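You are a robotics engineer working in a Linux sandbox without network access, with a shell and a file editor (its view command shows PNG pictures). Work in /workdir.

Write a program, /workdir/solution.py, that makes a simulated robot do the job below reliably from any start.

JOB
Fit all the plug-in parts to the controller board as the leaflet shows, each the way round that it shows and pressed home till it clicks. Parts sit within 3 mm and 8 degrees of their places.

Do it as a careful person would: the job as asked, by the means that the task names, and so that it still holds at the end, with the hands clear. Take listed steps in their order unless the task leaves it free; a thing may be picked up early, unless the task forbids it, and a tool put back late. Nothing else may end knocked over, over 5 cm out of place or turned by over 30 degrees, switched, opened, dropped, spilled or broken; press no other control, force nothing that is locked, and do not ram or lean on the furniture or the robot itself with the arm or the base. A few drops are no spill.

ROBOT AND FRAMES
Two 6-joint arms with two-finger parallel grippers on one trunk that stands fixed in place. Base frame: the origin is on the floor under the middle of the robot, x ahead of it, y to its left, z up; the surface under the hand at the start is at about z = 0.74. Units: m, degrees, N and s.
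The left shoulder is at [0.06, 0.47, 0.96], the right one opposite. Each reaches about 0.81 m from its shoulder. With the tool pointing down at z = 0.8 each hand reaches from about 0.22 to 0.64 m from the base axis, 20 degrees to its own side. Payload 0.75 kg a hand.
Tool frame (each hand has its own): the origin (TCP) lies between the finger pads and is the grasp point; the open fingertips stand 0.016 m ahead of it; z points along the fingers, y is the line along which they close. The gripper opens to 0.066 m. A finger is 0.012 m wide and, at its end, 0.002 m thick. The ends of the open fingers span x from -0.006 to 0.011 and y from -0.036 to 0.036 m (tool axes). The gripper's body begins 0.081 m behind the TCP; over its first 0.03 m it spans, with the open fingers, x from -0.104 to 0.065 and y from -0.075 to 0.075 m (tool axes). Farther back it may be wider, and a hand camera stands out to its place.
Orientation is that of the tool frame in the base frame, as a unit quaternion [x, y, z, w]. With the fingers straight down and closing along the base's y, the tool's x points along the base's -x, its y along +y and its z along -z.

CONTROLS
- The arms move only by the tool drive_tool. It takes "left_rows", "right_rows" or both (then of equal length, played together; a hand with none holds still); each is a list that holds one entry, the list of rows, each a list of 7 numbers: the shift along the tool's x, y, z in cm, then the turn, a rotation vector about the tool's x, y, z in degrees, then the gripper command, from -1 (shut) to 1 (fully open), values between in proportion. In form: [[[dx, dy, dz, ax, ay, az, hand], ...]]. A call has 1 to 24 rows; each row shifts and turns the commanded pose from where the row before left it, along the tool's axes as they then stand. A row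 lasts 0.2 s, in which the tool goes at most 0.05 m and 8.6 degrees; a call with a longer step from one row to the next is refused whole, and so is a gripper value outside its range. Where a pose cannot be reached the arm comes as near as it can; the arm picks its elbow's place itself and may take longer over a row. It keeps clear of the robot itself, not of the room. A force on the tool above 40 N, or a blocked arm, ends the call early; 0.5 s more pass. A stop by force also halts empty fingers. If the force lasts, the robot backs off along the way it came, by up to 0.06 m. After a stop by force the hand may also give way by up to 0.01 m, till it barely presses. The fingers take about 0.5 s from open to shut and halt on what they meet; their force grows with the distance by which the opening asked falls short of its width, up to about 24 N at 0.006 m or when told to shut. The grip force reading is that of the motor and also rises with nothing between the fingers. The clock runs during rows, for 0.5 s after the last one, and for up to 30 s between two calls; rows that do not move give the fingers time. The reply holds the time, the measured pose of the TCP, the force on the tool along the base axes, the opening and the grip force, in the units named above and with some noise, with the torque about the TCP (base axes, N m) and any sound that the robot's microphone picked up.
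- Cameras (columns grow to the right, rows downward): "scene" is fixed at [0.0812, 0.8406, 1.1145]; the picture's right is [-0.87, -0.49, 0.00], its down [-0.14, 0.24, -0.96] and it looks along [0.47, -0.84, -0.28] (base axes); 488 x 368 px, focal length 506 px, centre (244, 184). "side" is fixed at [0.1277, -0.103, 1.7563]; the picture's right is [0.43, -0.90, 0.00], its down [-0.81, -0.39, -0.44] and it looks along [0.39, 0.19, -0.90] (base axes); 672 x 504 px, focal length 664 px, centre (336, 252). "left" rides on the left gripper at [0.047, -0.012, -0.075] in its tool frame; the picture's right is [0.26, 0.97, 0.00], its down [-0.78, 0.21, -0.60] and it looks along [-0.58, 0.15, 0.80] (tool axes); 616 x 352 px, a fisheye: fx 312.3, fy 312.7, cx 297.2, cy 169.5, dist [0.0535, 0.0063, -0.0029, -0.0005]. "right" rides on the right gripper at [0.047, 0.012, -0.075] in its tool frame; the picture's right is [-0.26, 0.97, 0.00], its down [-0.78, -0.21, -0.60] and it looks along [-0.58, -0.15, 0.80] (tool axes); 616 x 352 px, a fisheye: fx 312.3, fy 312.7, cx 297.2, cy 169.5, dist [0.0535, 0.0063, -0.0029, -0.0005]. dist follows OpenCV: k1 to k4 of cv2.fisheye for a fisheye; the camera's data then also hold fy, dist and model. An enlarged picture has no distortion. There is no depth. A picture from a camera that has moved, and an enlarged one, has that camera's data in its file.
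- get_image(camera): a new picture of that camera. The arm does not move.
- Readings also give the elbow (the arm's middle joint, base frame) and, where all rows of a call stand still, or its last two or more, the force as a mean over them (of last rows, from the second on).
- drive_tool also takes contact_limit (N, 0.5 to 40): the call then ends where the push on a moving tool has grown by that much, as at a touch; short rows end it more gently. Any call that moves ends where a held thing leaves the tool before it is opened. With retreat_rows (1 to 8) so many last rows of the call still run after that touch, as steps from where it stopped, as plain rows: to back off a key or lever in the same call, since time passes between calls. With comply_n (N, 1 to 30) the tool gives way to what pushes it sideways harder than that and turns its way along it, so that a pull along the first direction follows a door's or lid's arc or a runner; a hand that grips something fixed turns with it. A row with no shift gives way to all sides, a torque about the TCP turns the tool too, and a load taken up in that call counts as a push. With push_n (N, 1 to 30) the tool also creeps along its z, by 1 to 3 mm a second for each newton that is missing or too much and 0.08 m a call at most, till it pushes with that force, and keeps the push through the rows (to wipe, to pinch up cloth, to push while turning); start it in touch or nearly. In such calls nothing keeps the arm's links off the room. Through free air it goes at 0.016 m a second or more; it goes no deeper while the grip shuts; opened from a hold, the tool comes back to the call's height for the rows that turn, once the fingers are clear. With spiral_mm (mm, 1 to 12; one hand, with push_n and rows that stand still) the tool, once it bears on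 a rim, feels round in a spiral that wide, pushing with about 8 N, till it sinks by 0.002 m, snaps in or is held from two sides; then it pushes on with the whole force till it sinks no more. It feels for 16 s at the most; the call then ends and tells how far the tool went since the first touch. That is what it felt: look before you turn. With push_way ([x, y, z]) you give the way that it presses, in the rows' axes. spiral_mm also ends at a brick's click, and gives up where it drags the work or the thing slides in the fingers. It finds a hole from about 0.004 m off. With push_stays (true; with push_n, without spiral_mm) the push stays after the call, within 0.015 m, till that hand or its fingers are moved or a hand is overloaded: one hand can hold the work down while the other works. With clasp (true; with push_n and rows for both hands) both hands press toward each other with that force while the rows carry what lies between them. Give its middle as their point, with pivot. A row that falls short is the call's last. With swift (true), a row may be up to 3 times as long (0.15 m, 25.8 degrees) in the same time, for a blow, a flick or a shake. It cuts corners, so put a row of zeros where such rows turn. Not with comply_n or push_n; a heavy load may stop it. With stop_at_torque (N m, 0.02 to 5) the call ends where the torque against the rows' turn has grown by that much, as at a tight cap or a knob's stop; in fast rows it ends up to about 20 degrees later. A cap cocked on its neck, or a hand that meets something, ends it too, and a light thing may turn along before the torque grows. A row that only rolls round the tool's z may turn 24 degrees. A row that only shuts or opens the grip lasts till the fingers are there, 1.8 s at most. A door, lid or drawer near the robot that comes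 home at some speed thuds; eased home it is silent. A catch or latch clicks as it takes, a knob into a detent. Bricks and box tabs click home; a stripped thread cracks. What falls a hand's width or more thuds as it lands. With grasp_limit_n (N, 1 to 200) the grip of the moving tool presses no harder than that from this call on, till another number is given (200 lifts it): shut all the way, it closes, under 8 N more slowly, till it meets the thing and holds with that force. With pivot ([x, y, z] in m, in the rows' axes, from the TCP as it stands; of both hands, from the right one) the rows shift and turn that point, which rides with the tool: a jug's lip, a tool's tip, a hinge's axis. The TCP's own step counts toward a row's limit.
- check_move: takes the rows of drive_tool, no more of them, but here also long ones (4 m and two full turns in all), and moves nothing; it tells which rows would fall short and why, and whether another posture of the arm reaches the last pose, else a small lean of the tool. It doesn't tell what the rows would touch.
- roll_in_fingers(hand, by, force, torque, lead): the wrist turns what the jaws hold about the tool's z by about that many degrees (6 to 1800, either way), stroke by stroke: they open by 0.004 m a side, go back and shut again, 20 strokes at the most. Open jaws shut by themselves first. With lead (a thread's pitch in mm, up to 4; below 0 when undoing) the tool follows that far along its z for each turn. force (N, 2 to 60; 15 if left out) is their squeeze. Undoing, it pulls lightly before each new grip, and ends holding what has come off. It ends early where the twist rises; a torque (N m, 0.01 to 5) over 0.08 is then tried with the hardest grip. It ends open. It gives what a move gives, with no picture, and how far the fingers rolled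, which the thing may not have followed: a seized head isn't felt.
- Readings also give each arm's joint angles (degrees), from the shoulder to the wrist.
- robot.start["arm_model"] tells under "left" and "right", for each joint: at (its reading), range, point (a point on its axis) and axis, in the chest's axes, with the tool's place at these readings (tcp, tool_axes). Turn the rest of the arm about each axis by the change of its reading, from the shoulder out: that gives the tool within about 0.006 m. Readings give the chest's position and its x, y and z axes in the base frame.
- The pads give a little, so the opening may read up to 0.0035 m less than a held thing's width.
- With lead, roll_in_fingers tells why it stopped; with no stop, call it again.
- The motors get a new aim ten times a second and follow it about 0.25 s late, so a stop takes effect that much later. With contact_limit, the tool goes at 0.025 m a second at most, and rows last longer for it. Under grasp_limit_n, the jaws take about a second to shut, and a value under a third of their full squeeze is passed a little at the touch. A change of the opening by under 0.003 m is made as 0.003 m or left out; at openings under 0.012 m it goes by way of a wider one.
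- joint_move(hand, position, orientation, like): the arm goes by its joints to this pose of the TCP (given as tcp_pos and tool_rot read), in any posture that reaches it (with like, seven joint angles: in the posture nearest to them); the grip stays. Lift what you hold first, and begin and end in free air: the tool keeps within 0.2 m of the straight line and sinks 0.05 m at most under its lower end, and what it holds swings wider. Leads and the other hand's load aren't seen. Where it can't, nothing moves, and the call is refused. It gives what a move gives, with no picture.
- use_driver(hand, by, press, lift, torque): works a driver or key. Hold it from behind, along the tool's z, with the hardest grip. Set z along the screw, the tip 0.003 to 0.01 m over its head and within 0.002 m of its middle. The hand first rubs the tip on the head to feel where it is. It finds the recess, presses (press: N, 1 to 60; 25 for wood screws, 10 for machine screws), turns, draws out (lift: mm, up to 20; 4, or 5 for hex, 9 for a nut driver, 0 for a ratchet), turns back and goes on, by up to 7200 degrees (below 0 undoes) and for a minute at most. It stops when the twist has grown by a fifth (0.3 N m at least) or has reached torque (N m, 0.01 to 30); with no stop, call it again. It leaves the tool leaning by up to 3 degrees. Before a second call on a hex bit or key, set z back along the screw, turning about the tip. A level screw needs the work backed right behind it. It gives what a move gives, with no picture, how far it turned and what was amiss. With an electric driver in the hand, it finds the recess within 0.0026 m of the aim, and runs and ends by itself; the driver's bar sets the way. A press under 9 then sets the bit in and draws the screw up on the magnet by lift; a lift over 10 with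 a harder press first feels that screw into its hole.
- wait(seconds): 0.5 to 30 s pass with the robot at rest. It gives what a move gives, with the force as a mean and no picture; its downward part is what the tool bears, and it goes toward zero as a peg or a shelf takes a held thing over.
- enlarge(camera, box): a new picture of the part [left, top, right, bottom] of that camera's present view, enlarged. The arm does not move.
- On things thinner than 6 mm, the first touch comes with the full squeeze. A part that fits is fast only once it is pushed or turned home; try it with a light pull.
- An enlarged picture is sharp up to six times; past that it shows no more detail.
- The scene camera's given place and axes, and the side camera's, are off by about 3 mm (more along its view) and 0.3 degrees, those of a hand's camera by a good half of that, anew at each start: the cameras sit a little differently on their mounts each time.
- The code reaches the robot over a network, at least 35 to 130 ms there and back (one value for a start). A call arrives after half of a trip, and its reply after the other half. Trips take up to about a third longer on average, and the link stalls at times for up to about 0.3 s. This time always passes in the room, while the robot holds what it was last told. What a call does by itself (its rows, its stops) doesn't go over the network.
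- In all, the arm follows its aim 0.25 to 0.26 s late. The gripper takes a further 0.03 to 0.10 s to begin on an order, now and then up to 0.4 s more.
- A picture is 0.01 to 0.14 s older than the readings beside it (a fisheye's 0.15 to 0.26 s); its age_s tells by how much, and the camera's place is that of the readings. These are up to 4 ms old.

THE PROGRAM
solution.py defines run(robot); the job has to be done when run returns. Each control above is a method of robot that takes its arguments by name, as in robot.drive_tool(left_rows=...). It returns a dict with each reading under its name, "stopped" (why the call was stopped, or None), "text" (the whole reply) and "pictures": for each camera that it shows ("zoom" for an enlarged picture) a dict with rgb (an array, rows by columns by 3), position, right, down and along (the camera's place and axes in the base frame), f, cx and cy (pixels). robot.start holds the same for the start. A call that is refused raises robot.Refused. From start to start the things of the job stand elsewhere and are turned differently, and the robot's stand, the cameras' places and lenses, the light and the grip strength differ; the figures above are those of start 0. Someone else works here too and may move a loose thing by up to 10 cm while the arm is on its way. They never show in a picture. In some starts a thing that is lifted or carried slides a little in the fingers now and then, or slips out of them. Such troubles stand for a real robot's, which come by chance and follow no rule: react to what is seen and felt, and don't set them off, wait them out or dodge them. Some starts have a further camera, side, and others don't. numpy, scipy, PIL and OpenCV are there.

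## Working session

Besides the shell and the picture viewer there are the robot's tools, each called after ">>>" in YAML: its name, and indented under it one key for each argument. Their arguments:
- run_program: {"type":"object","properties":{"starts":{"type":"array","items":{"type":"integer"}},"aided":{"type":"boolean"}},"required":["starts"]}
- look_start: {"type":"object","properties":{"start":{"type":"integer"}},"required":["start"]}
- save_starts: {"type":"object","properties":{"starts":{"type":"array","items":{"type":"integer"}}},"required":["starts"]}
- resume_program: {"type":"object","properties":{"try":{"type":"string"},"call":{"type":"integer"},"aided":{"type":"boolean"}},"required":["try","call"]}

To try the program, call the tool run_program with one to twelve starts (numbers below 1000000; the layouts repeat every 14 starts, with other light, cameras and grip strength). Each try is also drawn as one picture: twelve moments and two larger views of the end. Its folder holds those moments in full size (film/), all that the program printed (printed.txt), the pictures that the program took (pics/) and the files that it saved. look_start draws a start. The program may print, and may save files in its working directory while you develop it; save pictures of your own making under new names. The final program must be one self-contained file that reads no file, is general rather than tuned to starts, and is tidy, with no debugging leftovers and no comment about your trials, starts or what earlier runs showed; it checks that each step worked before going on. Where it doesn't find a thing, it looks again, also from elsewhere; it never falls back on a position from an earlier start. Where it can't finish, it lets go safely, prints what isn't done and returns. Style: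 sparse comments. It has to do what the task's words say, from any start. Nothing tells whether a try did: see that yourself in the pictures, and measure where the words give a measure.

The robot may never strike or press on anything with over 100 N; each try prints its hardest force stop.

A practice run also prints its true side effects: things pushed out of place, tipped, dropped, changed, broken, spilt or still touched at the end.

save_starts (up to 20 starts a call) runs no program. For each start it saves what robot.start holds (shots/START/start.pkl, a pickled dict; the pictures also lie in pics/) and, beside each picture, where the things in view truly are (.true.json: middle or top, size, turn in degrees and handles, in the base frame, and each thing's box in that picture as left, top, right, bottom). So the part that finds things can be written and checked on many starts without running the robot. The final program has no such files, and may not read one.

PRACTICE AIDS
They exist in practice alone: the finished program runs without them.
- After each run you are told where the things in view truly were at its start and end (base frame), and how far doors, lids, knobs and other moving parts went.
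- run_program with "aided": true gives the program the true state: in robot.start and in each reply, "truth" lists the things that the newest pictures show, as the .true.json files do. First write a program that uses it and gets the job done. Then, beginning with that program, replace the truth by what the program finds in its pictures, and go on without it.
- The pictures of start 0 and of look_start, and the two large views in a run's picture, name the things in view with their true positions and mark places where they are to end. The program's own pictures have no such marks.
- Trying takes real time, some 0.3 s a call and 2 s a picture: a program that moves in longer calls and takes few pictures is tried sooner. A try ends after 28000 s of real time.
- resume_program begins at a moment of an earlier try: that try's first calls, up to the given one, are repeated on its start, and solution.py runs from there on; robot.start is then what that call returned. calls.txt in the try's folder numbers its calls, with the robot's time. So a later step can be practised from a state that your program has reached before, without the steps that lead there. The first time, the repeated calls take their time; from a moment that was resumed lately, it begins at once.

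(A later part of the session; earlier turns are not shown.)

```bash
cd /workdir && cat src/vision.py src/models.py
```

```text
# ---------------------------------------------------------------- solids and pictures

# colour, how far the hue may stray, how far the brightness may stray
PAINTS = {
    'black': ((38, 38, 40), 0.16, 0.45), 'white': ((200, 200, 198), 0.10, 0.45), 'grey': ((120, 120, 125), 0.12, 0.5),
    'metal': ((150, 153, 156), 0.17, 1.0), 'gold': ((130, 108, 45), 0.33, 0.8), 'red': ((165, 38, 36), 0.30, 0.55),
    'purple': ((105, 52, 150), 0.22, 0.6), 'blue': ((42, 85, 185), 0.22, 0.6), 'yellow': ((200, 165, 40), 0.22, 0.6),
    'teal': ((35, 125, 130), 0.17, 0.55), 'orange': ((205, 112, 45), 0.22, 0.55), 'green': ((55, 140, 75), 0.18, 0.55),
    'pcb': ((42, 95, 55), 0.20, 0.5), 'pink': ((205, 150, 165), 0.12, 0.5), 'slate': ((62, 62, 66), 0.14, 0.5),
    'hole': ((14, 14, 15), 0.2, 0.4), 'mat': ((85, 113, 133), 0.08, 0.42), 'table': ((160, 160, 157), 0.06, 0.42),
    'wood': ((165, 135, 92), 0.10, 0.45),
}
PAINT_NAMES = list(PAINTS)


def tint(rgb):
    """Two hue values and a log brightness for each colour."""
    rgb = np.asarray(rgb, np.float32)
    r, g, b = rgb[..., 0], rgb[..., 1], rgb[..., 2]
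    m = (r + g + b) / 3 + 22
    return np.stack([(r - g) * 0.707 / m, (r + g - 2 * b) * 0.408 / m, np.log(m)], -1)


PAINT_TINT = tint([p[0] for p in PAINTS.values()])
PAINT_SPREAD = np.array([(p[1], p[1], p[2]) for p in PAINTS.values()], np.float32)


def likeness(tints, paint):
    d = (tints - PAINT_TINT[paint]) / PAINT_SPREAD[paint]
    return np.exp(-0.5 * (d[..., 0] ** 2 + d[..., 1] ** 2 + d[..., 2] ** 2))


def box(x, y, z0, sx, sy, z1, paint, bevel=0.0, weight=1.0):
    return (x - sx / 2, y - sy / 2, z0), (x + sx / 2, y + sy / 2, z1), paint, False, bevel, weight


def disc(x, y, z0, size, z1, paint, bevel=0.0, weight=1.0):
    return (x - size / 2, y - size / 2, z0), (x + size / 2, y + size / 2, z1), paint, True, bevel, weight


class Solid:
    """A rigid thing of upright boxes and cylinders, given in mm."""

    def __init__(self, solids):
        self.lo = np.array([s[0] for s in solids]) / 1000
        self.hi = np.array([s[1] for s in solids]) / 1000
        self.round = np.array([s[3] for s in solids])
        self.middle = (self.lo.min(0) + self.hi.max(0)) / 2
        self.size = self.hi.max(0) - self.lo.min(0)

    def corners(self, i):
        lo, hi = self.lo[i], self.hi[i]
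        if not self.round[i]:
            return np.stack(combinations(*zip(lo, hi)), 1)
        a, z = combinations(np.arange(12) * 30 * RAD, (lo[2], hi[2]))
        return np.stack([np.cos(a), np.sin(a), 0 * a], 1) * (hi - lo) / 2 + (hi + lo) / 2 * (X + Y) + np.outer(z, Z)

    def hits(self, eye, rays):
        """For each ray and solid, where the ray enters (in ray lengths); inf for a miss."""
        rays = np.where(np.abs(rays) < 1e-9, 1e-9, rays).astype(np.float32)
        near, far = [], []
        for k in range(3):
            a = np.outer(1 / rays[:, k], (self.lo[:, k] - eye[k]).astype(np.float32))
            b = np.outer(1 / rays[:, k], (self.hi[:, k] - eye[k]).astype(np.float32))
            near.append(np.minimum(a, b))
            far.append(np.maximum(a, b))
        if self.round.any():
            c = ((self.lo + self.hi) / 2 - eye)[self.round, :2]
            radius = (self.hi - self.lo)[self.round, 0] / 2
            aa = dot(rays[:, :2], rays[:, :2])[:, None]
            t = rays[:, :2] @ c.T / aa
            left = t * t - (dot(c, c) - radius ** 2) / aa
            near[0][:, self.round] = np.where(left > 0, t - np.sqrt(np.abs(left)), np.inf)
            far[0][:, self.round] = t + np.sqrt(np.abs(left))
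        enter = np.maximum(np.maximum(near[0], near[1]), near[2])
        return np.where((enter <= np.minimum(np.minimum(far[0], far[1]), far[2])) & (enter > 0), enter, np.inf)

    def hides(self, eye, pts):
        return self.hits(eye, pts - eye).min(1) < 1


class Shape(Solid):
    """A solid with its paints and edges."""

    def __init__(self, solids):
        super().__init__(solids)
        self.paint = np.array([PAINT_NAMES.index(s[2]) for s in solids])
        self.trust = np.array([s[5] for s in solids])
        edges = [e + (i,) for i, s in enumerate(solids) for e in self.edges_of(i, s[4] / 1000)]
        self.e0, self.e1, self.na, self.nb, self.bevel, self.kind, self.solid = map(np.array, zip(*edges))
        self.length = np.linalg.norm(self.e1 - self.e0, axis=1)
        self.hull = np.concatenate([self.corners(i) for i in range(len(solids))])

    def edges_of(self, i, r):
        """Ends, the normals of both faces, the rounding and the kind (0 corner, 1 print, 2 flank of a cylinder)."""
        lo, hi = self.lo[i], self.hi[i]
        mid, half = (lo + hi) / 2, (hi - lo) / 2 - r
        flat = (hi - lo) < 1e-4
        kind = int(flat.any())
        if self.round[i]:
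            ring = [np.array([np.cos(a), np.sin(a), 0]) for a in np.linspace(0, 2 * np.pi, 21)]
            for s in (np.sign(mid[2]),) if kind else (1, -1):
                c = mid + s * half[2] * Z
                for a, b in zip(ring, ring[1:]):
                    yield c + a * half[0] * 1.008, c + b * half[0] * 1.008, s * Z, unit(a + b), r, kind
                if not kind:
                    yield c, 2 * mid - c, X, -X, half[0] + r, 2
            return
        for k in np.flatnonzero(~flat):
            a, b = sorted(np.delete(np.arange(3), k), key=lambda j: not flat[j])
            for sa in (np.sign(mid[a]) or 1,) if kind else (1, -1):
                for sb in (1, -1):
                    na, nb, run = sa * np.eye(3)[a], sb * np.eye(3)[b], half * np.eye(3)[k]
                    c = mid + half * (na + nb)
                    yield c - run, c + run, na, nb, r, kind

    def edge_points(self, eye, e, t):
        """The seen point at the fraction t of each edge e, and the way out of the solid there."""
        run = self.e1[e] - self.e0[e]
        core = self.e0[e] + t[:, None] * run
        fa, fb = dot(self.na[e], eye - core), dot(self.nb[e], eye - core)
        kind = self.kind[e]
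        crease = (fa > 0) & (fb > 0) & (kind == 0)
        out = units(cross(run, core - eye))
        hint = np.where((kind == 1)[:, None], self.nb[e], self.na[e] + self.nb[e])
        out *= np.where(dot(out, hint) < 0, -1, 1)[:, None]
        pts = core + self.bevel[e][:, None] * np.where(crease[:, None], units(hint), out)
        faces = np.where(kind == 1, fa > 0, (fa > 0) | (fb > 0) | (kind == 2))
        return pts, out, crease, faces

    def outline(self, eye, spacing, keep=None):
        """Points on the edges seen from eye, with the paints inside and outside (-1: unknown)."""
        n = np.maximum(self.length / spacing, 0)
        count = np.floor(np.cumsum(n) + 0.5).astype(int)
        count = np.diff(count, prepend=0)
        e = np.repeat(np.arange(len(n)), count)
        t = (np.arange(len(e)) - np.repeat(np.cumsum(count) - count, count) + 0.5) / count[e]
        pts, out, crease, ok = self.edge_points(eye, e, t)
        if keep is not None:
            ok &= keep(pts)
        e, t, pts, out, crease = e[ok], t[ok], pts[ok], out[ok], crease[ok]
        depth = self.hits(eye, pts + 6e-5 * out - eye)
        depth[np.arange(len(e)), self.solid[e]] = np.inf
        first = depth.argmin(1)
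        reach = depth[np.arange(len(e)), first]
        ok = reach > 1 - 3e-4 / np.linalg.norm(pts - eye, axis=1)
        inner = self.paint[self.solid[e]]
        outer = np.where(crease, inner, np.where(np.isfinite(reach), self.paint[first], -1))
        weight = self.trust[self.solid[e]] * np.where(inner == outer, 0.35, 1.0)
        found = dict(e=e, t=t, pts=pts, out=out, inner=inner, outer=outer, weight=weight)
        return {k: v[ok] for k, v in found.items()}


class View:
    """A pinhole picture with its camera's pose."""

    def __init__(self, rgb, f, cx, cy, pose):
        self.rgb, self.f, self.centre, self.pose = rgb.astype(np.float32), f, np.array([cx, cy]), pose
        self.levels = [self.rgb]
        self.seen = None

    def level(self, k):
        while len(self.levels) <= k:
            self.levels.append(cv2.pyrDown(self.levels[-1]))
        return self.levels[k]

    def pixels(self, cam_pts):
        return self.centre + self.f * cam_pts[..., :2] / np.maximum(cam_pts[..., 2:], 1e-3)

    def project(self, pts):
        return self.pixels(apply(inv(self.pose), pts))

    def rays(self, uv):
        d = (np.asarray(uv, float) - self.centre) / self.f
        return np.concatenate([d, np.ones(d.shape[:-1] + (1,))], -1) @ self.pose[:3, :3].T

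    def ground(self, uv, z):
        d = self.rays(uv)
        return self.pose[:3, 3] + d * ((z - self.pose[2, 3]) / d[..., 2])[..., None]

    def inside(self, uv, border=4):
        h, w = self.rgb.shape[:2]
        ok = (uv[..., 0] > border) & (uv[..., 1] > border) & (uv[..., 0] < w - border) & (uv[..., 1] < h - border)
        if self.seen is not None:
            ok &= self.seen[np.clip(uv[..., 1], 0, h - 1).astype(int), np.clip(uv[..., 0], 0, w - 1).astype(int)] > 0
        return ok

    def sample(self, uv, level=0):
        uv = (uv / 2 ** level).astype(np.float32)
        return cv2.remap(self.level(level), uv[..., 0], uv[..., 1], cv2.INTER_LINEAR, borderMode=cv2.BORDER_REPLICATE)


REACH = 9


def edge_evidence(view, shape, T, level, others=(), count=260):
    """How well the picture shows each edge point of the shape, at each offset across the edge."""
    C = inv(view.pose) @ T
    eye = inv(C)[:3, 3]
    span = np.linalg.norm(eye - shape.middle)
    spacing = max(np.sum(np.sort(shape.size)[1:]) * 5 / count, 3 * span / view.f) if shape.size.max() < 0.1 else \
        max(5e-4, span * 3200 / view.f / count)
    o = shape.outline(eye, spacing, lambda p: view.inside(view.pixels(apply(C, p))))
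    ok = np.ones(len(o['e']), bool)
    for other, U in others:
        ok &= ~other.hides(apply(inv(U), view.pose[:3, 3]), apply(inv(U) @ T, o['pts'] + 4e-4 * o['out']))
    o = {k: v[ok] for k, v in o.items()}
    if len(o['e']) < 12:
        return None
    cam = apply(C, o['pts'])
    o['uv'] = view.pixels(cam)
    run = view.pixels(cam + 1e-4 * units(shape.e1 - shape.e0)[o['e']] @ C[:3, :3].T) - o['uv']
    o['weight'] = o['weight'] * np.clip(np.linalg.norm(run, axis=1) * cam[:, 2] / view.f / 1e-4 * 1.5, 0, 1)
    run = units(run)
    normal = np.stack([run[:, 1], -run[:, 0]], 1)
    o['normal'] = normal * np.sign(dot(normal, view.pixels(cam + 1e-4 * o['out'] @ C[:3, :3].T) - o['uv']))[:, None]
    step = 2 ** level
    line = o['uv'][:, None] + o['normal'][:, None] * (step * np.arange(-REACH - 2, REACH + 3))[None, :, None]
    along = max(step, 2) * run[:, None]
    rgb = (view.sample(line, level) + view.sample(line + along, level) + view.sample(line - along, level)) / 3
    jump = np.linalg.norm(rgb[:, 3:-1] - rgb[:, 1:-3], axis=2) / (rgb[:, 2:-2].mean(2) + 50)
    tints = tint(rgb)
    inner, outer = o['inner'][:, None], o['outer'][:, None]
    fits = 0.08 + likeness(tints[:, :-4], inner)
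    beyond = np.where(outer < 0, 1.15 - likeness(tints[:, 4:], inner) * (inner != PAINT_NAMES.index('metal')) * 0.8,
                      0.15 + likeness(tints[:, 4:], np.maximum(outer, 0)))
    a, b, c = jump[:, :-2], jump[:, 1:-1], jump[:, 2:]
    peak = (b >= a) & (b > c)
    o['offset'] = step * (np.arange(-REACH + 1, REACH) + np.where(peak, 0.5 * (a - c) / np.minimum(a - 2 * b + c, -1e-6), 0))
    o['strength'] = peak * b * b / (b * b + 0.12 ** 2) * np.sqrt(fits * beyond)[:, 1:-1]
    return o


def fit_pose(view, shape, T, spread, levels=(2, 1, 0), others=(), count=260, prior=None):
    """Refine the pose T. spread is a 6x6 matrix whose columns span the likely error (shift, turn; base axes)."""
    prior = T if prior is None else prior
    stiff = np.linalg.inv(spread @ spread.T)
    quality, covariance = 0.0, spread @ spread.T
    for level in levels:
        o = edge_evidence(view, shape, T, level, others, count)
        if o is None:
            return T, 0.0, covariance
        step = 2 ** level
        pivot = apply(T, shape.middle)
        pts = apply(T, o['pts'])
        cam = apply(inv(view.pose), pts)
        grad = np.concatenate([o['normal'], -dot(o['normal'], cam[:, :2] / cam[:, 2:])[:, None]], 1) * view.f / cam[:, 2:]
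        grad = grad @ view.pose[:3, :3].T
        J = np.concatenate([grad, cross(pts - pivot, grad)], 1)
        off = np.concatenate([pivot - apply(prior, shape.middle), rotvec(T[:3, :3] @ prior[:3, :3].T)])
        d = np.zeros(6)
        for width in (4.0, 3.0, 2.0, 1.4, 1.0, 0.8) if level else (3.0, 2.0, 1.3, 0.9, 0.7, 0.7):
            miss = o['offset'] - (J @ d)[:, None]
            vote = o['strength'] ** 2 * np.exp(-0.5 * (miss / (width * step)) ** 2)
            total = vote.sum(1)
            w = o['weight'] * total / (total + 0.08) / (2.0 * step * max(width, 1)) ** 2
            target = (vote * o['offset']).sum(1) / (total + 1e-9)
            H = (J.T * w) @ J + stiff
            d = np.linalg.solve(H, (J.T * w) @ target - stiff @ off)
        covariance = np.linalg.inv(H)
        miss = o['offset'] - (J @ d)[:, None]
        quality = np.average((o['strength'] * np.exp(-0.5 * (miss / (1.1 * step)) ** 2)).max(1), weights=o['weight'])
        turn = rot(d[3:])
        T = frame(turn, pivot + d[:3] - turn @ pivot) @ T
    return T, quality, covariance


def loose(shift, turn):
    return np.diag(np.concatenate([np.ones(3) * shift, np.ones(3) * turn * RAD]))


# ---------------------------------------------------------------- the parts and the board (mm)

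def pin_rows(n, length):
    solids = []
    for x in (9.5, -9.5):
        solids.append(box(x, 0, 6, 3.35, length, 9.5, 'black', 0.2, 0.7))
        solids += [box(x, (k - (n - 1) / 2) * 2.54, 0, 0.8, 0.8, 6, 'gold', 0, 0.25) for k in range(n)]
    return solids


def crosswise(solids):
    return [((a[1], a[0], a[2]), (b[1], b[0], b[2]), *rest) for a, b, *rest in solids]


def driver_solids(paint):
    return [box(0, 0, 9.5, 23, 30, 11.1, paint, 0.25), box(0, -2.05, 11.1, 8.9, 13.9, 13.6, 'black', 0.25),
            disc(0, 11.05, 11.1, 5.3, 14.6, 'white', 0.25)] + pin_rows(11, 27.8)


DRIVER_PAINTS = ('red', 'purple', 'blue', 'yellow')
SOLIDS = {paint + ' driver': driver_solids(paint) for paint in DRIVER_PAINTS}
SOLIDS.update({
    'heat sink': [box(0, 0, 1.8, 14, 14, 4.8, 'metal', 0.15)] + [box(x, 0, 0, 2, 14, 1.8, 'metal', 0.15) for x in (6, -6)] +
                 [box(k * 3.18, 0, 4.8, 1.28, 14, 16.7, 'metal', 0.15) for k in range(-2, 3)],
    'processor': [box(0, 0, 9.5, 51, 23, 11.1, 'teal', 0.25), box(2.95, 0, 11.1, 9.85, 9.8, 12.3, 'black', 0.25),
                  box(-22.55, 0, 11.1, 7.4, 7.8, 14.5, 'metal', 0.4), box(16, 0, 11.1, 4.1, 4.1, 13.1, 'white', 0.25)] +
                 crosswise(pin_rows(19, 48.4)),
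    'regulator': [box(0, 0, 9.5, 23, 25, 11.1, 'white', 0.25), box(0, -3.7, 11.1, 10.6, 11, 17.4, 'black', 1.2),
                  disc(0, 7.65, 11.1, 6.6, 18.5, 'metal', 0.5)] + pin_rows(9, 22.7),
    'relay': [box(0, 0, 7, 22, 16, 29, 'orange', 0.9)] + [box(x, 0, 0, 0.8, 9.4, 7, 'metal', 0.1, 0.6) for x in (7.5, -7.5)],
    'plug': [box(0, 0, 7, 22, 12, 21, 'green', 0.8), box(0, 0, 0, 19.6, 7.5, 7.8, 'green', 0.8)] +
            [box((k - 1.5) * 5.08, -6.02, 11.1, 3, 0.04, 15.1, 'black') for k in range(4)] +
            [disc((k - 1.5) * 5.08, 0, 21, 3.4, 21.04, 'metal') for k in range(4)],
    'knob': [disc(0, 0, 0, 18, 15.8, 'black', 0.5), disc(0, 0, -0.04, 6.4, 0, 'hole', 0, 2)],
    'stand': [box(0, 0, 0, 30, 16, 9, 'pink', 0.3), box(0, 0, 9, 16, 2.1, 9.04, 'black')],
})
SOLIDS.update({paint + ' fuse': [box(0, 0, 7, 19, 5, 19.2, paint, 0.7)] +
               [box(x, 0, 0, 5.6, 0.7, 7, 'metal', 0.1, 0.6) for x in (4.6, -4.6)] for paint in ('red', 'blue')})
PCB = 21.6


def board_solids():
    def patch(x, y, sx, sy, paint, layer=1):
        return [box(x, y, PCB, sx, sy, PCB + 0.02 * layer, paint)]

    def socket(x, y, sx, sy, top, slot, paint='black', inside='black', weight=2):
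        return [box(x, y, PCB, sx, sy, top, paint, 0.2), box(x, y, top, *slot, top + 0.04, inside, 0, weight)]

    solids = [box(0, 0, 0, 230, 155, 11.2, 'slate', 0.8, 0.3), box(0, 0, PCB - 1.6, 210, 135, PCB, 'pcb', 0.2)]
    for k, paint in enumerate(DRIVER_PAINTS):
        x = -80 + 40 * k
        solids += patch(x, 6, 29.2, 35.3, paint) + [disc(x, 17.26, PCB, 6.2, PCB + 0.04, 'white')]
        solids += socket(x, 53, 23.2, 11.3, 31.5, (20, 7.9), 'green', 'pcb', 1)
        for s in (9.5, -9.5):
            solids += socket(x + s, 6, 4.16, 29.5, 30.05, (1.4, 26.7))
    solids += patch(-66, -43, 58.1, 29.1, 'teal') + patch(-98.5, -43, 6.2, 9.3, 'white')
    solids += patch(-2, -43, 29.3, 30.4, 'white') + patch(-2, -47, 11, 11, 'black', 2) + [disc(-2, -35.5, PCB, 6.5, PCB + 0.04, 'grey')]
    for s in (1, -1):
        solids += socket(-66, -43 + s * 9.5, 49.85, 4.16, 30.05, (46.9, 1.4))
        solids += socket(-2 + s * 9.5, -43, 4.16, 24.4, 30.05, (1.4, 21.7))
        solids += socket(84 + s * 7.5, -43, 9.4, 17.4, 32.5, (1.6, 9.5))
    for y, paint in ((50, 'red'), (10, 'blue')):
        solids += patch(84, y, 30.2, 16.3, paint) + socket(84, y, 21, 7.4, 31.5, (14.7, 1.4))
    return solids + [box(42, -43, PCB, 13.9, 13.9, 28.6, 'metal', 0.4), disc(42, -43, 28.6, 6, 40.6, 'metal', 0.6)]


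SHAPES = {kind: Shape(solids) for kind, solids in SOLIDS.items()}
BOARD = Shape(board_solids())
MAT_TOP, TABLE = 0.752, 0.74


class Place:
    """Where a part goes: its pose on the board (mm), how deep it goes in, and the point to press it home by."""

    def __init__(self, kind, x, y, z, depth, top, turns=(0,), under=None):
        self.kind, self.depth, self.top, self.under = kind, depth / 1000, np.array(top) / 1000, under
        self.seats = frame(rz(np.array(turns) * RAD), np.array([x, y, z]) / 1000)
        self.filled = self.done = False


def leaflet_steps():
    either = (0, 180)
    drivers = [Place(paint + ' driver', -80 + 40 * k, 6, 24.05, 6, (0, -0.5, 13.6)) for k, paint in enumerate(DRIVER_PAINTS)]
    return [drivers,
            [Place('heat sink', -80 + 40 * k, 3.95, 35.85, 1.8, (0, 0, 16.7), either, drivers[k]) for k in range(4)],
            [Place('processor', -66, -43, 24.05, 6, (1.5, 0, 12.3))],
            [Place('regulator', -2, -43, 24.05, 6, (0, -2, 17.4))],
            [Place(paint + ' fuse', 84, y, 24.5, 7, (0, 0, 19.2), either) for paint, y in (('red', 50), ('blue', 10))],
            [Place('relay', 84, -43, 25.5, 7, (0, 0, 29), either)],
            [Place('plug', -80 + 40 * k, 53, 24.5, 7, (0, 0, 21)) for k in range(4)],
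            [Place('knob', 42, -43, 30.6, 10, (0, 0, 15.8))]]
```

```bash
cd /workdir && cat src/search.py src/hand.py src/arm.py
```

```text
# ---------------------------------------------------------------- finding a part's pose from scratch

def facing(d):
    """Camera axes that look along d."""
    right = unit(np.cross(d, Z if abs(d[2]) < 0.9 else X))
    return np.stack([right, np.cross(d, right), d], 1)


def paint_odds(tints, paint):
    ground = np.max([likeness(tints, PAINT_NAMES.index(n)) for n in ('mat', 'table', 'wood')], 0)
    like = likeness(tints, paint)
    return like / (like + 0.7 * ground + 0.1)


def body_points(shape, eye, pitch):
    """Seen surface points with their paints, and points of a ring around the silhouette."""
    R = facing(unit(shape.middle - eye))
    n = int((np.linalg.norm(shape.size) * 0.55 + 0.003) / pitch)
    grid = np.stack(np.meshgrid(np.arange(-n, n + 1), np.arange(-n, n + 1)), -1) * pitch
    pts = (shape.middle + grid @ R[:, :2].T).reshape(-1, 3)
    depth = shape.hits(eye, pts - eye)
    first, hit = depth.argmin(1), np.isfinite(depth.min(1))
    mask = hit.reshape(grid.shape[:2]).astype(np.uint8)
    away = cv2.distanceTransform(1 - mask, cv2.DIST_L2, 3).ravel() * pitch
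    ring = (away > 0.0013) & (away < 0.0013 + 1.3 * pitch)
    return eye + (pts[hit] - eye) * depth.min(1)[hit, None], shape.paint[first[hit]], pts[ring]


class Finder:
    """Outlines of a shape from all sides, to be tried against a picture."""
    SIDES, TURNS, SCALE, SIZE, RANGE = 260, 30, 1500, 144, 0.13

    def __init__(self, shape):
        self.shape = shape
        self.paints = sorted(set(shape.paint))
        self.main = shape.paint[0]
        rng = np.random.default_rng(0)
        index, axes = [], []
        for i in range(self.SIDES):
            h = 1 - (2 * i + 1) / self.SIDES
            R = facing(np.array([np.sqrt(1 - h * h) * np.cos(i * 2.39996), np.sqrt(1 - h * h) * np.sin(i * 2.39996), h]))
            eye = shape.middle - self.RANGE * R[:, 2]

            def flat(p):
                c = (p - eye) @ R
                return (c[:, 0] + 1j * c[:, 1]) / c[:, 2] * self.RANGE * self.SCALE

            o = shape.outline(eye, 0.0012)
            pick = self.choose(o['weight'], 72)
            edge = flat(o['pts'][pick])
            run = flat(o['pts'][pick] + 1e-4 * units(shape.e1 - shape.e0)[o['e'][pick]]) - edge
            body, paint, ring = body_points(shape, eye, 0.0013)
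            pick = rng.permutation(len(body))[np.arange(44) % len(body)]
            ring = ring[self.choose(np.ones(len(ring)), 24)]
            spots = np.concatenate([edge, flat(body[pick]), flat(ring)])
            for k in range(self.TURNS):
                a = 2 * np.pi * k / self.TURNS
                layer = np.concatenate([np.round((np.angle(run) + a + np.pi / 2) / np.pi * 8) % 8,
                                        8 + np.searchsorted(self.paints, paint[pick]), np.full(24, 8 + len(self.paints))])
                z = spots * np.exp(1j * a) + (1 + 1j) * self.SIZE / 2
                index.append(((layer * self.SIZE + np.round(z.imag)) * self.SIZE + np.round(z.real)).astype(np.int32))
                axes.append(rz(a) @ R.T)
        self.index, self.axes = np.array(index), np.array(axes, np.float32)

    @staticmethod
    def choose(weights, n):
        total = np.cumsum(weights)
        return np.searchsorted(total, (np.arange(n) + 0.5) / n * total[-1])

    def guesses(self, view, point, allowed=None):
        """Scores and poses of all orientations, for a part whose middle lies near the point."""
        eye = view.pose[:3, 3]
        R = facing(unit(point - eye))
        grid = (np.stack(np.meshgrid(np.arange(self.SIZE), np.arange(self.SIZE)), -1) - self.SIZE / 2) / self.SCALE
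        uv = view.project(point + grid @ R[:, :2].T)
        level = int(np.clip(np.log2(view.f / np.linalg.norm(point - eye) / self.SCALE), 0, 3))
        rgb = view.sample(uv, level)
        seen = view.inside(uv)
        gx, gy = cv2.Sobel(rgb, -1, 1, 0) / 4, cv2.Sobel(rgb, -1, 0, 1) / 4
        xx, xy, yy = dot(gx, gx), dot(gx, gy), dot(gy, gy)
        jump = (xx + yy) / (rgb.mean(2) + 50) ** 2
        jump, angle = seen * jump / (jump + 0.15 ** 2), 0.5 * np.arctan2(2 * xy, xx - yy)
        layers = [cv2.GaussianBlur(cv2.dilate((jump * np.cos(angle - k * np.pi / 8) ** 8).astype(np.float32),
                                              np.ones((3, 3))), (0, 0), 0.8) for k in range(8)]
        tints = tint(rgb)
        layers += [np.where(seen, paint_odds(tints, p), 0.4) for p in self.paints]
        layers.append(1 - layers[8 + self.paints.index(self.main)])
        flat = (np.clip(layers, 0, 1) * 255).astype(np.uint8).ravel()
        moves = np.array([(x, y) for x in range(-10, 11, 2) for y in range(-10, 11, 2) if x * x + y * y <= 100])
        table = np.stack([np.roll(flat, -(y * self.SIZE + x)) for x, y in moves], 1)
        axes = R.astype(np.float32) @ self.axes
        use = np.arange(len(axes)) if allowed is None else np.flatnonzero(allowed(axes))
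        score = np.concatenate([table[self.index[use[k:k + 500]]].sum(1, dtype=np.uint16) for k in range(0, len(use), 500)])
        middles = point + moves[score.argmax(1)] / self.SCALE @ R[:, :2].T
        return score.max(1) / 255 / self.index.shape[1], axes[use], middles


def colour_match(view, shape, T):
    """How well the paints of the shape at T agree with the picture, inside and around it."""
    body, paint, ring = body_points(shape, apply(inv(T), view.pose[:3, 3]), 0.0009)
    uv, around = view.project(apply(T, body)), view.project(apply(T, ring))
    ok, free = view.inside(uv), view.inside(around)
    if ok.sum() < 10 or free.sum() < 5:
        return 0.0
    inner = paint_odds(tint(view.sample(uv[ok][None], 1)[0]), paint[ok]).mean()
    leak = paint_odds(tint(view.sample(around[free][None], 1)[0]), shape.paint[0]).mean()
    return inner - 0.6 * leak


# ---------------------------------------------------------------- the hand's shape

TIP = np.array([0.0035, 0, 0.0162])
# sections of a finger (mm): z, x from, x to, inner face, outer face
FINGER = np.array([(-78, -24, 24, 8, 27), (-52, -27, 30.5, 5, 27), (-38, -21, 29, 4.5, 24), (-25, -16, 20, 3.7, 18.5),
                   (16.2, -1.3, 8.3, 0, 1.2)]) / 1000
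# boxes of the left hand (mm): rail, camera and its bracket, spare mount and its bracket, wrist
BODY = np.array([(-24, 30, -76, 76, -104, -78), (41, 65, -24, 0, -93, -71), (25, 45, -17, -7, -92, -82),
                 (-106, -58, -24, 24, -140, -96), (-60, -22, -15, 15, -138, -100), (-25, 25, -27, 27, -215, -100)]) / 1000


def section(z):
    return [np.interp(z, FINGER[:, 0], FINGER[:, k]) for k in range(1, 5)]


def body_boxes(side):
    boxes = BODY.reshape(-1, 3, 2) * np.array([1, side, 1])[:, None]
    return boxes.min(2), boxes.max(2)


def finger_points(width):
    pts = []
    for t in (0, 2, 4, 7, 10, 14, 19, 25, 32, 40, 47, 54, 61, 68, 80):
        z = TIP[2] - t / 1000
        x0, x1, y0, y1 = section(z)
        pts += [(x, y, z) for x in np.linspace(x0, x1, 4) for y in (y0, y1)] + [(x, (y0 + y1) / 2, z) for x in (x0, x1) if t > 9]
    pts = np.array(pts) + Y * width / 2
    return np.concatenate([pts, pts * [1, -1, 1]])


@cache
def body_points_of(side):
    pts = []
    for lo, hi in zip(*body_boxes(side)):
        grid = np.stack(combinations(*(np.linspace(a, b, int((b - a) / 0.013) + 2) for a, b in zip(lo, hi))), 1)
        rim = np.isclose(grid, lo) | np.isclose(grid, hi)
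        pts.append(grid[(rim.sum(1) > 1) | np.isclose(grid[:, 2], hi[2])])
    return np.concatenate(pts)


def room_in_hand(pts, width, side):
    """Distance of the nearest of the points (tool axes) from the fingers and from the hand's body."""
    x, y, z = pts[..., 0], np.abs(pts[..., 1]) - width / 2, pts[..., 2]
    x0, x1, y0, y1 = section(z)
    finger = np.max([x0 - x, x - x1, y0 - y, y - y1, z - TIP[2], FINGER[0, 0] - z], 0)
    body = np.min([np.maximum(lo - pts, pts - hi).max(-1) for lo, hi in zip(*body_boxes(side))], 0)
    return finger.min(-1), body.min(-1)


def finger_shape(width):
    """The fingers as steps of boxes, to tell what they hide."""
    solids = []
    for z0, z1 in pairwise(TIP[2] + 0.0005 - np.array([68, 54, 42, 33, 26, 20, 15, 11, 7, 3.5, 0]) / 1000):
        x0, x1, _, y1 = np.array(section(z0)) * 1000
        y0 = section(z1)[2] * 1000 - 0.2
        solids += [box((x0 + x1) / 2, s * (width * 500 + (y0 + y1) / 2), z0 * 1000, x1 - x0 + 1, y1 - y0, z1 * 1000, 'black', 0, 0)
                   for s in (1, -1)]
    return Solid(solids)


def finger_mask(view, tool, width):
    """Zero where the fingers stand in the picture."""
    mask = np.ones(view.rgb.shape[:2], np.uint8)
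    for side in (1, -1):
        rings = [[(x, side * (width / 2 + y), z) for x in (x0, x1) for y in (y0, y1)] for z, x0, x1, y0, y1 in FINGER[1:]]
        for a, b in pairwise(view.project(apply(tool, rings))):
            cv2.fillConvexPoly(mask, cv2.convexHull(np.clip(np.concatenate([a, b]), -3e4, 3e4).astype(np.int32)), 0)
    return cv2.erode(mask, np.ones((21, 21), np.uint8))


# ---------------------------------------------------------------- the arms

def camera_pose(pic):
    u, _, v = np.linalg.svd(np.stack([pic['right'], pic['down'], pic['along']], 1))
    return frame(u @ v, pic['position'])


def twist(x, about):
    turn = rot(x[3:])
    return frame(turn, about + x[:3] - turn @ about)


def lever(r):
    """Maps a twist about a point to the twist about the point r away from it."""
    A = np.eye(6)
    A[:3, 3:] = np.cross(np.eye(3), r).T
    return A


class Setback(Exception):
    """A step did not work out."""


def pointing(azimuth, tilt, roll=0.0):
    """Tool axes that point down, tilted toward the azimuth, with the camera on the low side."""
    return rz(azimuth) @ ry(np.pi - tilt) @ rz(roll)


class Arm:
    """One arm. Joint vectors are true angles; what the motors read lies off by the offset."""
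    STIFFNESS = np.array([360, 270, 230, 110, 300, 20.0])

    def __init__(self, robot, name):
        self.robot, self.name = robot, name
        self.chain, self.motors = (Chain(robot.start['arm_model'][name], np.array(robot.start['chest position'])) for _ in range(2))
        self.side, self.offset, self.skew = np.sign(self.chain.shoulder[1]), self.chain.offset, np.eye(4)
        self.grip, self.sounds, self.gain = 1.0, [], np.ones(3, np.float32)
        self.lag = np.array([[0, 0, .28, 0], [0, .12, .25, .05], [0, .17, .18, .04], [0, .5, .15, 0], [0, .1, .2, 0], [0, 0, .25, 0]]) * RAD
        self.lag_doubt = np.array([np.diag([.1, s, .15, s / 2]) ** 2 for s in (0, .05, .08, .6, .6, .6)]) * RAD ** 2
        self.read(robot.start)
        self.aim = self.reading.copy()
        self.lens = robot.start['pictures'][name]
        self.mount = inv(self.told) @ camera_pose(self.lens)
        self.eye = self.mount[:3, 3]
        self.home = self.chain.ik(frame(pointing(-0.5 * self.side, 0.0), [0.3, 0.36 * self.side, 0.97]))

    def read(self, reply):
        self.reply = reply
        self.sounds += [reply['heard']] if reply.get('heard') else []
        self.reading = np.array(self.value('joint angles'))[Chain.USED] * RAD
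        self.told = blend(frame(Rotation.from_quat(self.value('tool_rot')).as_matrix()), self.motors.fk(self.reading), 0.6)
        self.note(self.value('tcp_pos'))

    def note(self, tcp):
        self.told[:3, 3] = tcp
        fine = self.motors.ik(self.told)
        if np.abs(fine - self.reading).max() < RAD:
            self.reading = fine

    def value(self, key):
        return self.reply[self.name + '_' + key]

    @property
    def q(self):
        return self.reading + self.offset

    @property
    def pose(self):
        return self.chain.fk(self.q)

    @property
    def width(self):
        return self.value('gripper_width')

    def lag_terms(self, q, way):
        load = self.chain.load(q)
        return np.stack([np.ones(6), load, -way, -way * np.abs(load)], 1)

    def aim_for(self, q, way):
        """Where the motors must aim for the joints to come to rest at q, having moved that way."""
        return q - self.offset - dot(self.lag, self.lag_terms(q, way))

    def learn_lag(self, way):
        terms = self.lag_terms(self.q, way)
        for j in np.flatnonzero(np.abs(way) > 0.99):
            P, f = self.lag_doubt[j], terms[j]
            gain = P @ f / (f @ P @ f + (0.15 * RAD) ** 2)
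            self.lag[j] += gain * np.clip(self.reading[j] - self.aim[j] - self.lag[j] @ f, -RAD, RAD)
            self.lag_doubt[j] = P - np.outer(gain, f @ P) + np.diag([(0.03 * RAD) ** 2, 0, 0, 0])

    def play(self, aims):
        """Send the motors through these aims, a row each. False if the robot stopped on the way."""
        aims = np.clip(aims, *self.motors.limits.T)
        rows, at = [], self.motors.fk(self.aim)
        for to in self.motors.fk(aims):
            d, a = gap(at, to)
            n = int(max(d / 0.048, a / (8.4 * RAD))) + 1
            for U in [blend(at, to, (i + 1) / n) for i in range(n)]:
                step = inv(at) @ U
                rows.append([*(step[:3, 3] * 100).tolist(), *(rotvec(step) / RAD).tolist(), self.grip])
                at = U
        self.aim = aims[-1]
        for k in range(0, len(rows), 24):
            self.read(self.robot.drive_tool(**{self.name + '_rows': [rows[k:k + 24]]}))
            if self.reply['stopped']:
                self.aim = self.reading.copy()
                return False
        return True

    def jump(self, q):
        """A move by the joints, which also ties the commanded pose to a known one."""
        aim = self.aim_for(q, np.zeros(6))
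        T = self.motors.fk(aim)
        self.read(self.robot.joint_move(hand=self.name, position=T[:3, 3].tolist(), like=np.insert(aim / RAD, 2, 0).tolist(),
                                        orientation=Rotation.from_matrix(T[:3, :3]).as_quat().tolist()))
        self.aim = self.reading.copy() if self.reply['stopped'] else aim

    def follow(self, path, rest=1):
        """Go through the postures, a row each, with the aims set ahead by the joints' friction."""
        way, last, run, aims = np.zeros(6), self.q, np.zeros(6), []
        for q in path:
            step = q - last
            moves = np.abs(step) > 0.04 * RAD
            run = np.where(moves, np.where(np.sign(step) == way, run + step, step), run)
            way, last = np.where(moves, np.sign(step), way), np.where(moves, q, last)
            aims.append(self.aim_for(q, way))
        if not self.play(aims + aims[-1:] * rest):
            raise Setback('the %s arm was stopped' % self.name)
        if rest and np.abs(self.q - path[-1]).max() < 1.2 * RAD and self.aim[1] < self.motors.limits[1, 1]:
            self.learn_lag(way * (np.abs(run) > 1.2 * RAD))

    def sweep(self, a, b):
        """Postures between a and b, spaced to suit a row."""
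        poses = self.chain.fk(np.linspace(a, b, 7))
        longest = 6 * np.max([gap(A, B) for A, B in pairwise(poses)], 0)
        n = int(max(longest[0] / 0.04, longest[1] / (7.5 * RAD), np.abs(b - a).max() / (12 * RAD))) + 1
        return list(np.linspace(a, b, n + 1)[1:])

    def straight(self, A, B, step):
        d, a = gap(A, B)
        n = int(max(d / step, a / (6 * RAD))) + 1
        return [self.chain.ik(blend(A, B, (i + 1) / n)) for i in range(n)]

    def line(self, T, step=0.01, rest=1):
        path = self.straight(self.pose, T, step)
        if np.abs(np.diff([self.q] + path, axis=0)).max() > 30 * RAD:
            raise Setback('no straight way for the %s arm' % self.name)
        self.follow(path, rest)

    def settle(self, T, within, tries=4):
        """Correct the tool's place until it is that near; gives what is left of the miss."""
        bias = np.zeros(3)
        for k in range(tries + 1):
            miss = apply(self.pose, TIP) - apply(T, TIP)
            if np.linalg.norm(miss) < within or k == tries:
                return np.linalg.norm(miss)
            bias = np.clip(bias - 0.5 * miss * (k > 0), -0.003, 0.003)
            self.follow([self.chain.ik(shifted(T, bias))])

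    def bear_down(self, T, force, point):
        """Aim so that the tool, held up at T, pushes straight down on the point."""
        q = self.chain.ik(T)
        J = self.chain.jacobian(q)
        torque = J.T @ np.concatenate([-force * Z, np.cross(point - T[:3, 3], -force * Z)])
        way = np.linalg.lstsq(J, -np.eye(6)[2], rcond=None)[0]
        aim = self.aim_for(q, np.clip(4 * way / np.abs(way).max(), -1, 1)) + torque / self.STIFFNESS
        return self.play([(self.aim + aim) / 2, aim, aim])

    def ease(self):
        """Take the push off."""
        self.play(np.linspace(self.aim, self.aim_for(self.q, np.zeros(6)), 5)[1:])

    def set_jaws(self, opening):
        self.grip = float(np.clip(opening / 0.033 - 1, -1, 1))

    def work_jaws(self, opening):
        self.set_jaws(opening)
        self.play([self.aim] * 3)

    def look(self, point, radius):
        """An enlarged picture from the hand's camera of what lies round the point."""
        c = apply(inv(self.pose @ self.skew @ self.mount), point)
        aside, lens = np.hypot(c[0], c[1]) + 1e-9, self.lens
        angle = np.arctan2(aside, c[2])
        size = np.array(lens['rgb'].shape[1::-1])
        half = int(np.clip(lens['f'] * np.arctan(radius / np.linalg.norm(c)), 52, 150))
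        centre = np.array([lens['cx'], lens['cy']]) + lens['f'] * angle * (1 + lens['dist'][0] * angle ** 2) * c[:2] / aside
        centre = np.clip(centre, half, size - half).astype(int)
        pic = self.robot.enlarge(camera=self.name, box=[*(centre - half).tolist(), *(centre + half).tolist()])['pictures']['zoom']
        self.note(pic['position'] - self.told[:3, :3] @ self.eye)
        mount = inv(self.motors.fk(self.reading)) @ camera_pose(pic)
        view = View(pic['rgb'] * self.gain, pic['f'], pic['cx'] - 0.5, pic['cy'] - 0.5, self.pose @ self.skew @ mount)
        view.arm, view.reading, view.mount = self, self.reading, mount
        return view


class Calibration:
    """Works out the joints' offsets, the cameras' seats and the robot's stand from sightings of the board."""
    ARM = np.concatenate([np.array([1.2, .6, .6, 3, 1.5, 2.5]) * RAD, [.0018] * 3, [.2 * RAD] * 3])
    STAND = np.array([.015, .015, .003, .4 * RAD, .4 * RAD, 4 * RAD])
    NOISE = np.diag([2e-4] * 3 + [.06 * RAD] * 3) ** 2

    def __init__(self, arms, board):
        self.arms, self.board = arms, board
        self.x, self.sightings = np.zeros(30), []
        self.stiff = np.diag(np.concatenate([self.STAND, self.ARM, self.ARM]) ** -2.0)
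        self.doubt = np.linalg.inv(self.stiff)

    def terms(self, arm, reading):
        """The tool's pose, and how the unknowns shift the seen board against the true one."""
        k = 6 + 12 * self.arms.index(arm)
        tool, middle = arm.chain.fk(reading + arm.offset), apply(self.board, BOARD.middle)
        J = np.zeros((6, 30))
        J[:, :6] = np.eye(6)
        J[:, k:k + 6] = lever(middle - tool[:3, 3]) @ arm.chain.jacobian(reading + arm.offset)
        J[:, k + 6:k + 12] = lever(middle - apply(tool, arm.eye)) @ np.kron(np.eye(2), tool[:3, :3])
        A = lever(middle - tool[:3, 3])
        return tool, J, A @ self.NOISE @ A.T

    def spread(self, view):
        _, J, noise = self.terms(view.arm, view.reading)
        return np.linalg.cholesky(J @ self.doubt @ J.T + 4 * noise)

    def add(self, view, T, covariance):
        self.sightings.append((view.arm, view.reading, view.mount @ inv(view.pose) @ T, covariance))
        for _ in range(3 if len(self.sightings) < 12 else 1):
            H, g = self.stiff.copy(), -self.stiff @ self.x
            for arm, reading, seen, cov in self.sightings[:16] + self.sightings[16:][-40:]:
                tool, J, noise = self.terms(arm, reading)
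                U = tool @ arm.skew @ seen
                miss = np.concatenate([apply(U, BOARD.middle) - apply(self.board, BOARD.middle), rotvec(U @ inv(self.board))])
                W = np.linalg.inv(cov + noise)
                if seen is not self.sightings[-1][2]:
                    W = W / max(1, np.sqrt(miss @ W @ miss) / 4)
                H += J.T @ W @ J
                g -= J.T @ W @ miss
            self.doubt = np.linalg.inv(H)
            self.x += self.doubt @ g
            for arm, x in zip(self.arms, self.x[6:].reshape(2, 12)):
                arm.offset[:], arm.skew = x[:6], twist(x[6:], arm.eye)
                arm.chain.stand = twist(self.x[:6], apply(self.board, BOARD.middle))
        view.pose = view.arm.chain.fk(view.reading + view.arm.offset) @ view.arm.skew @ view.mount
        return view.pose @ inv(view.mount) @ self.sightings[-1][2]
```

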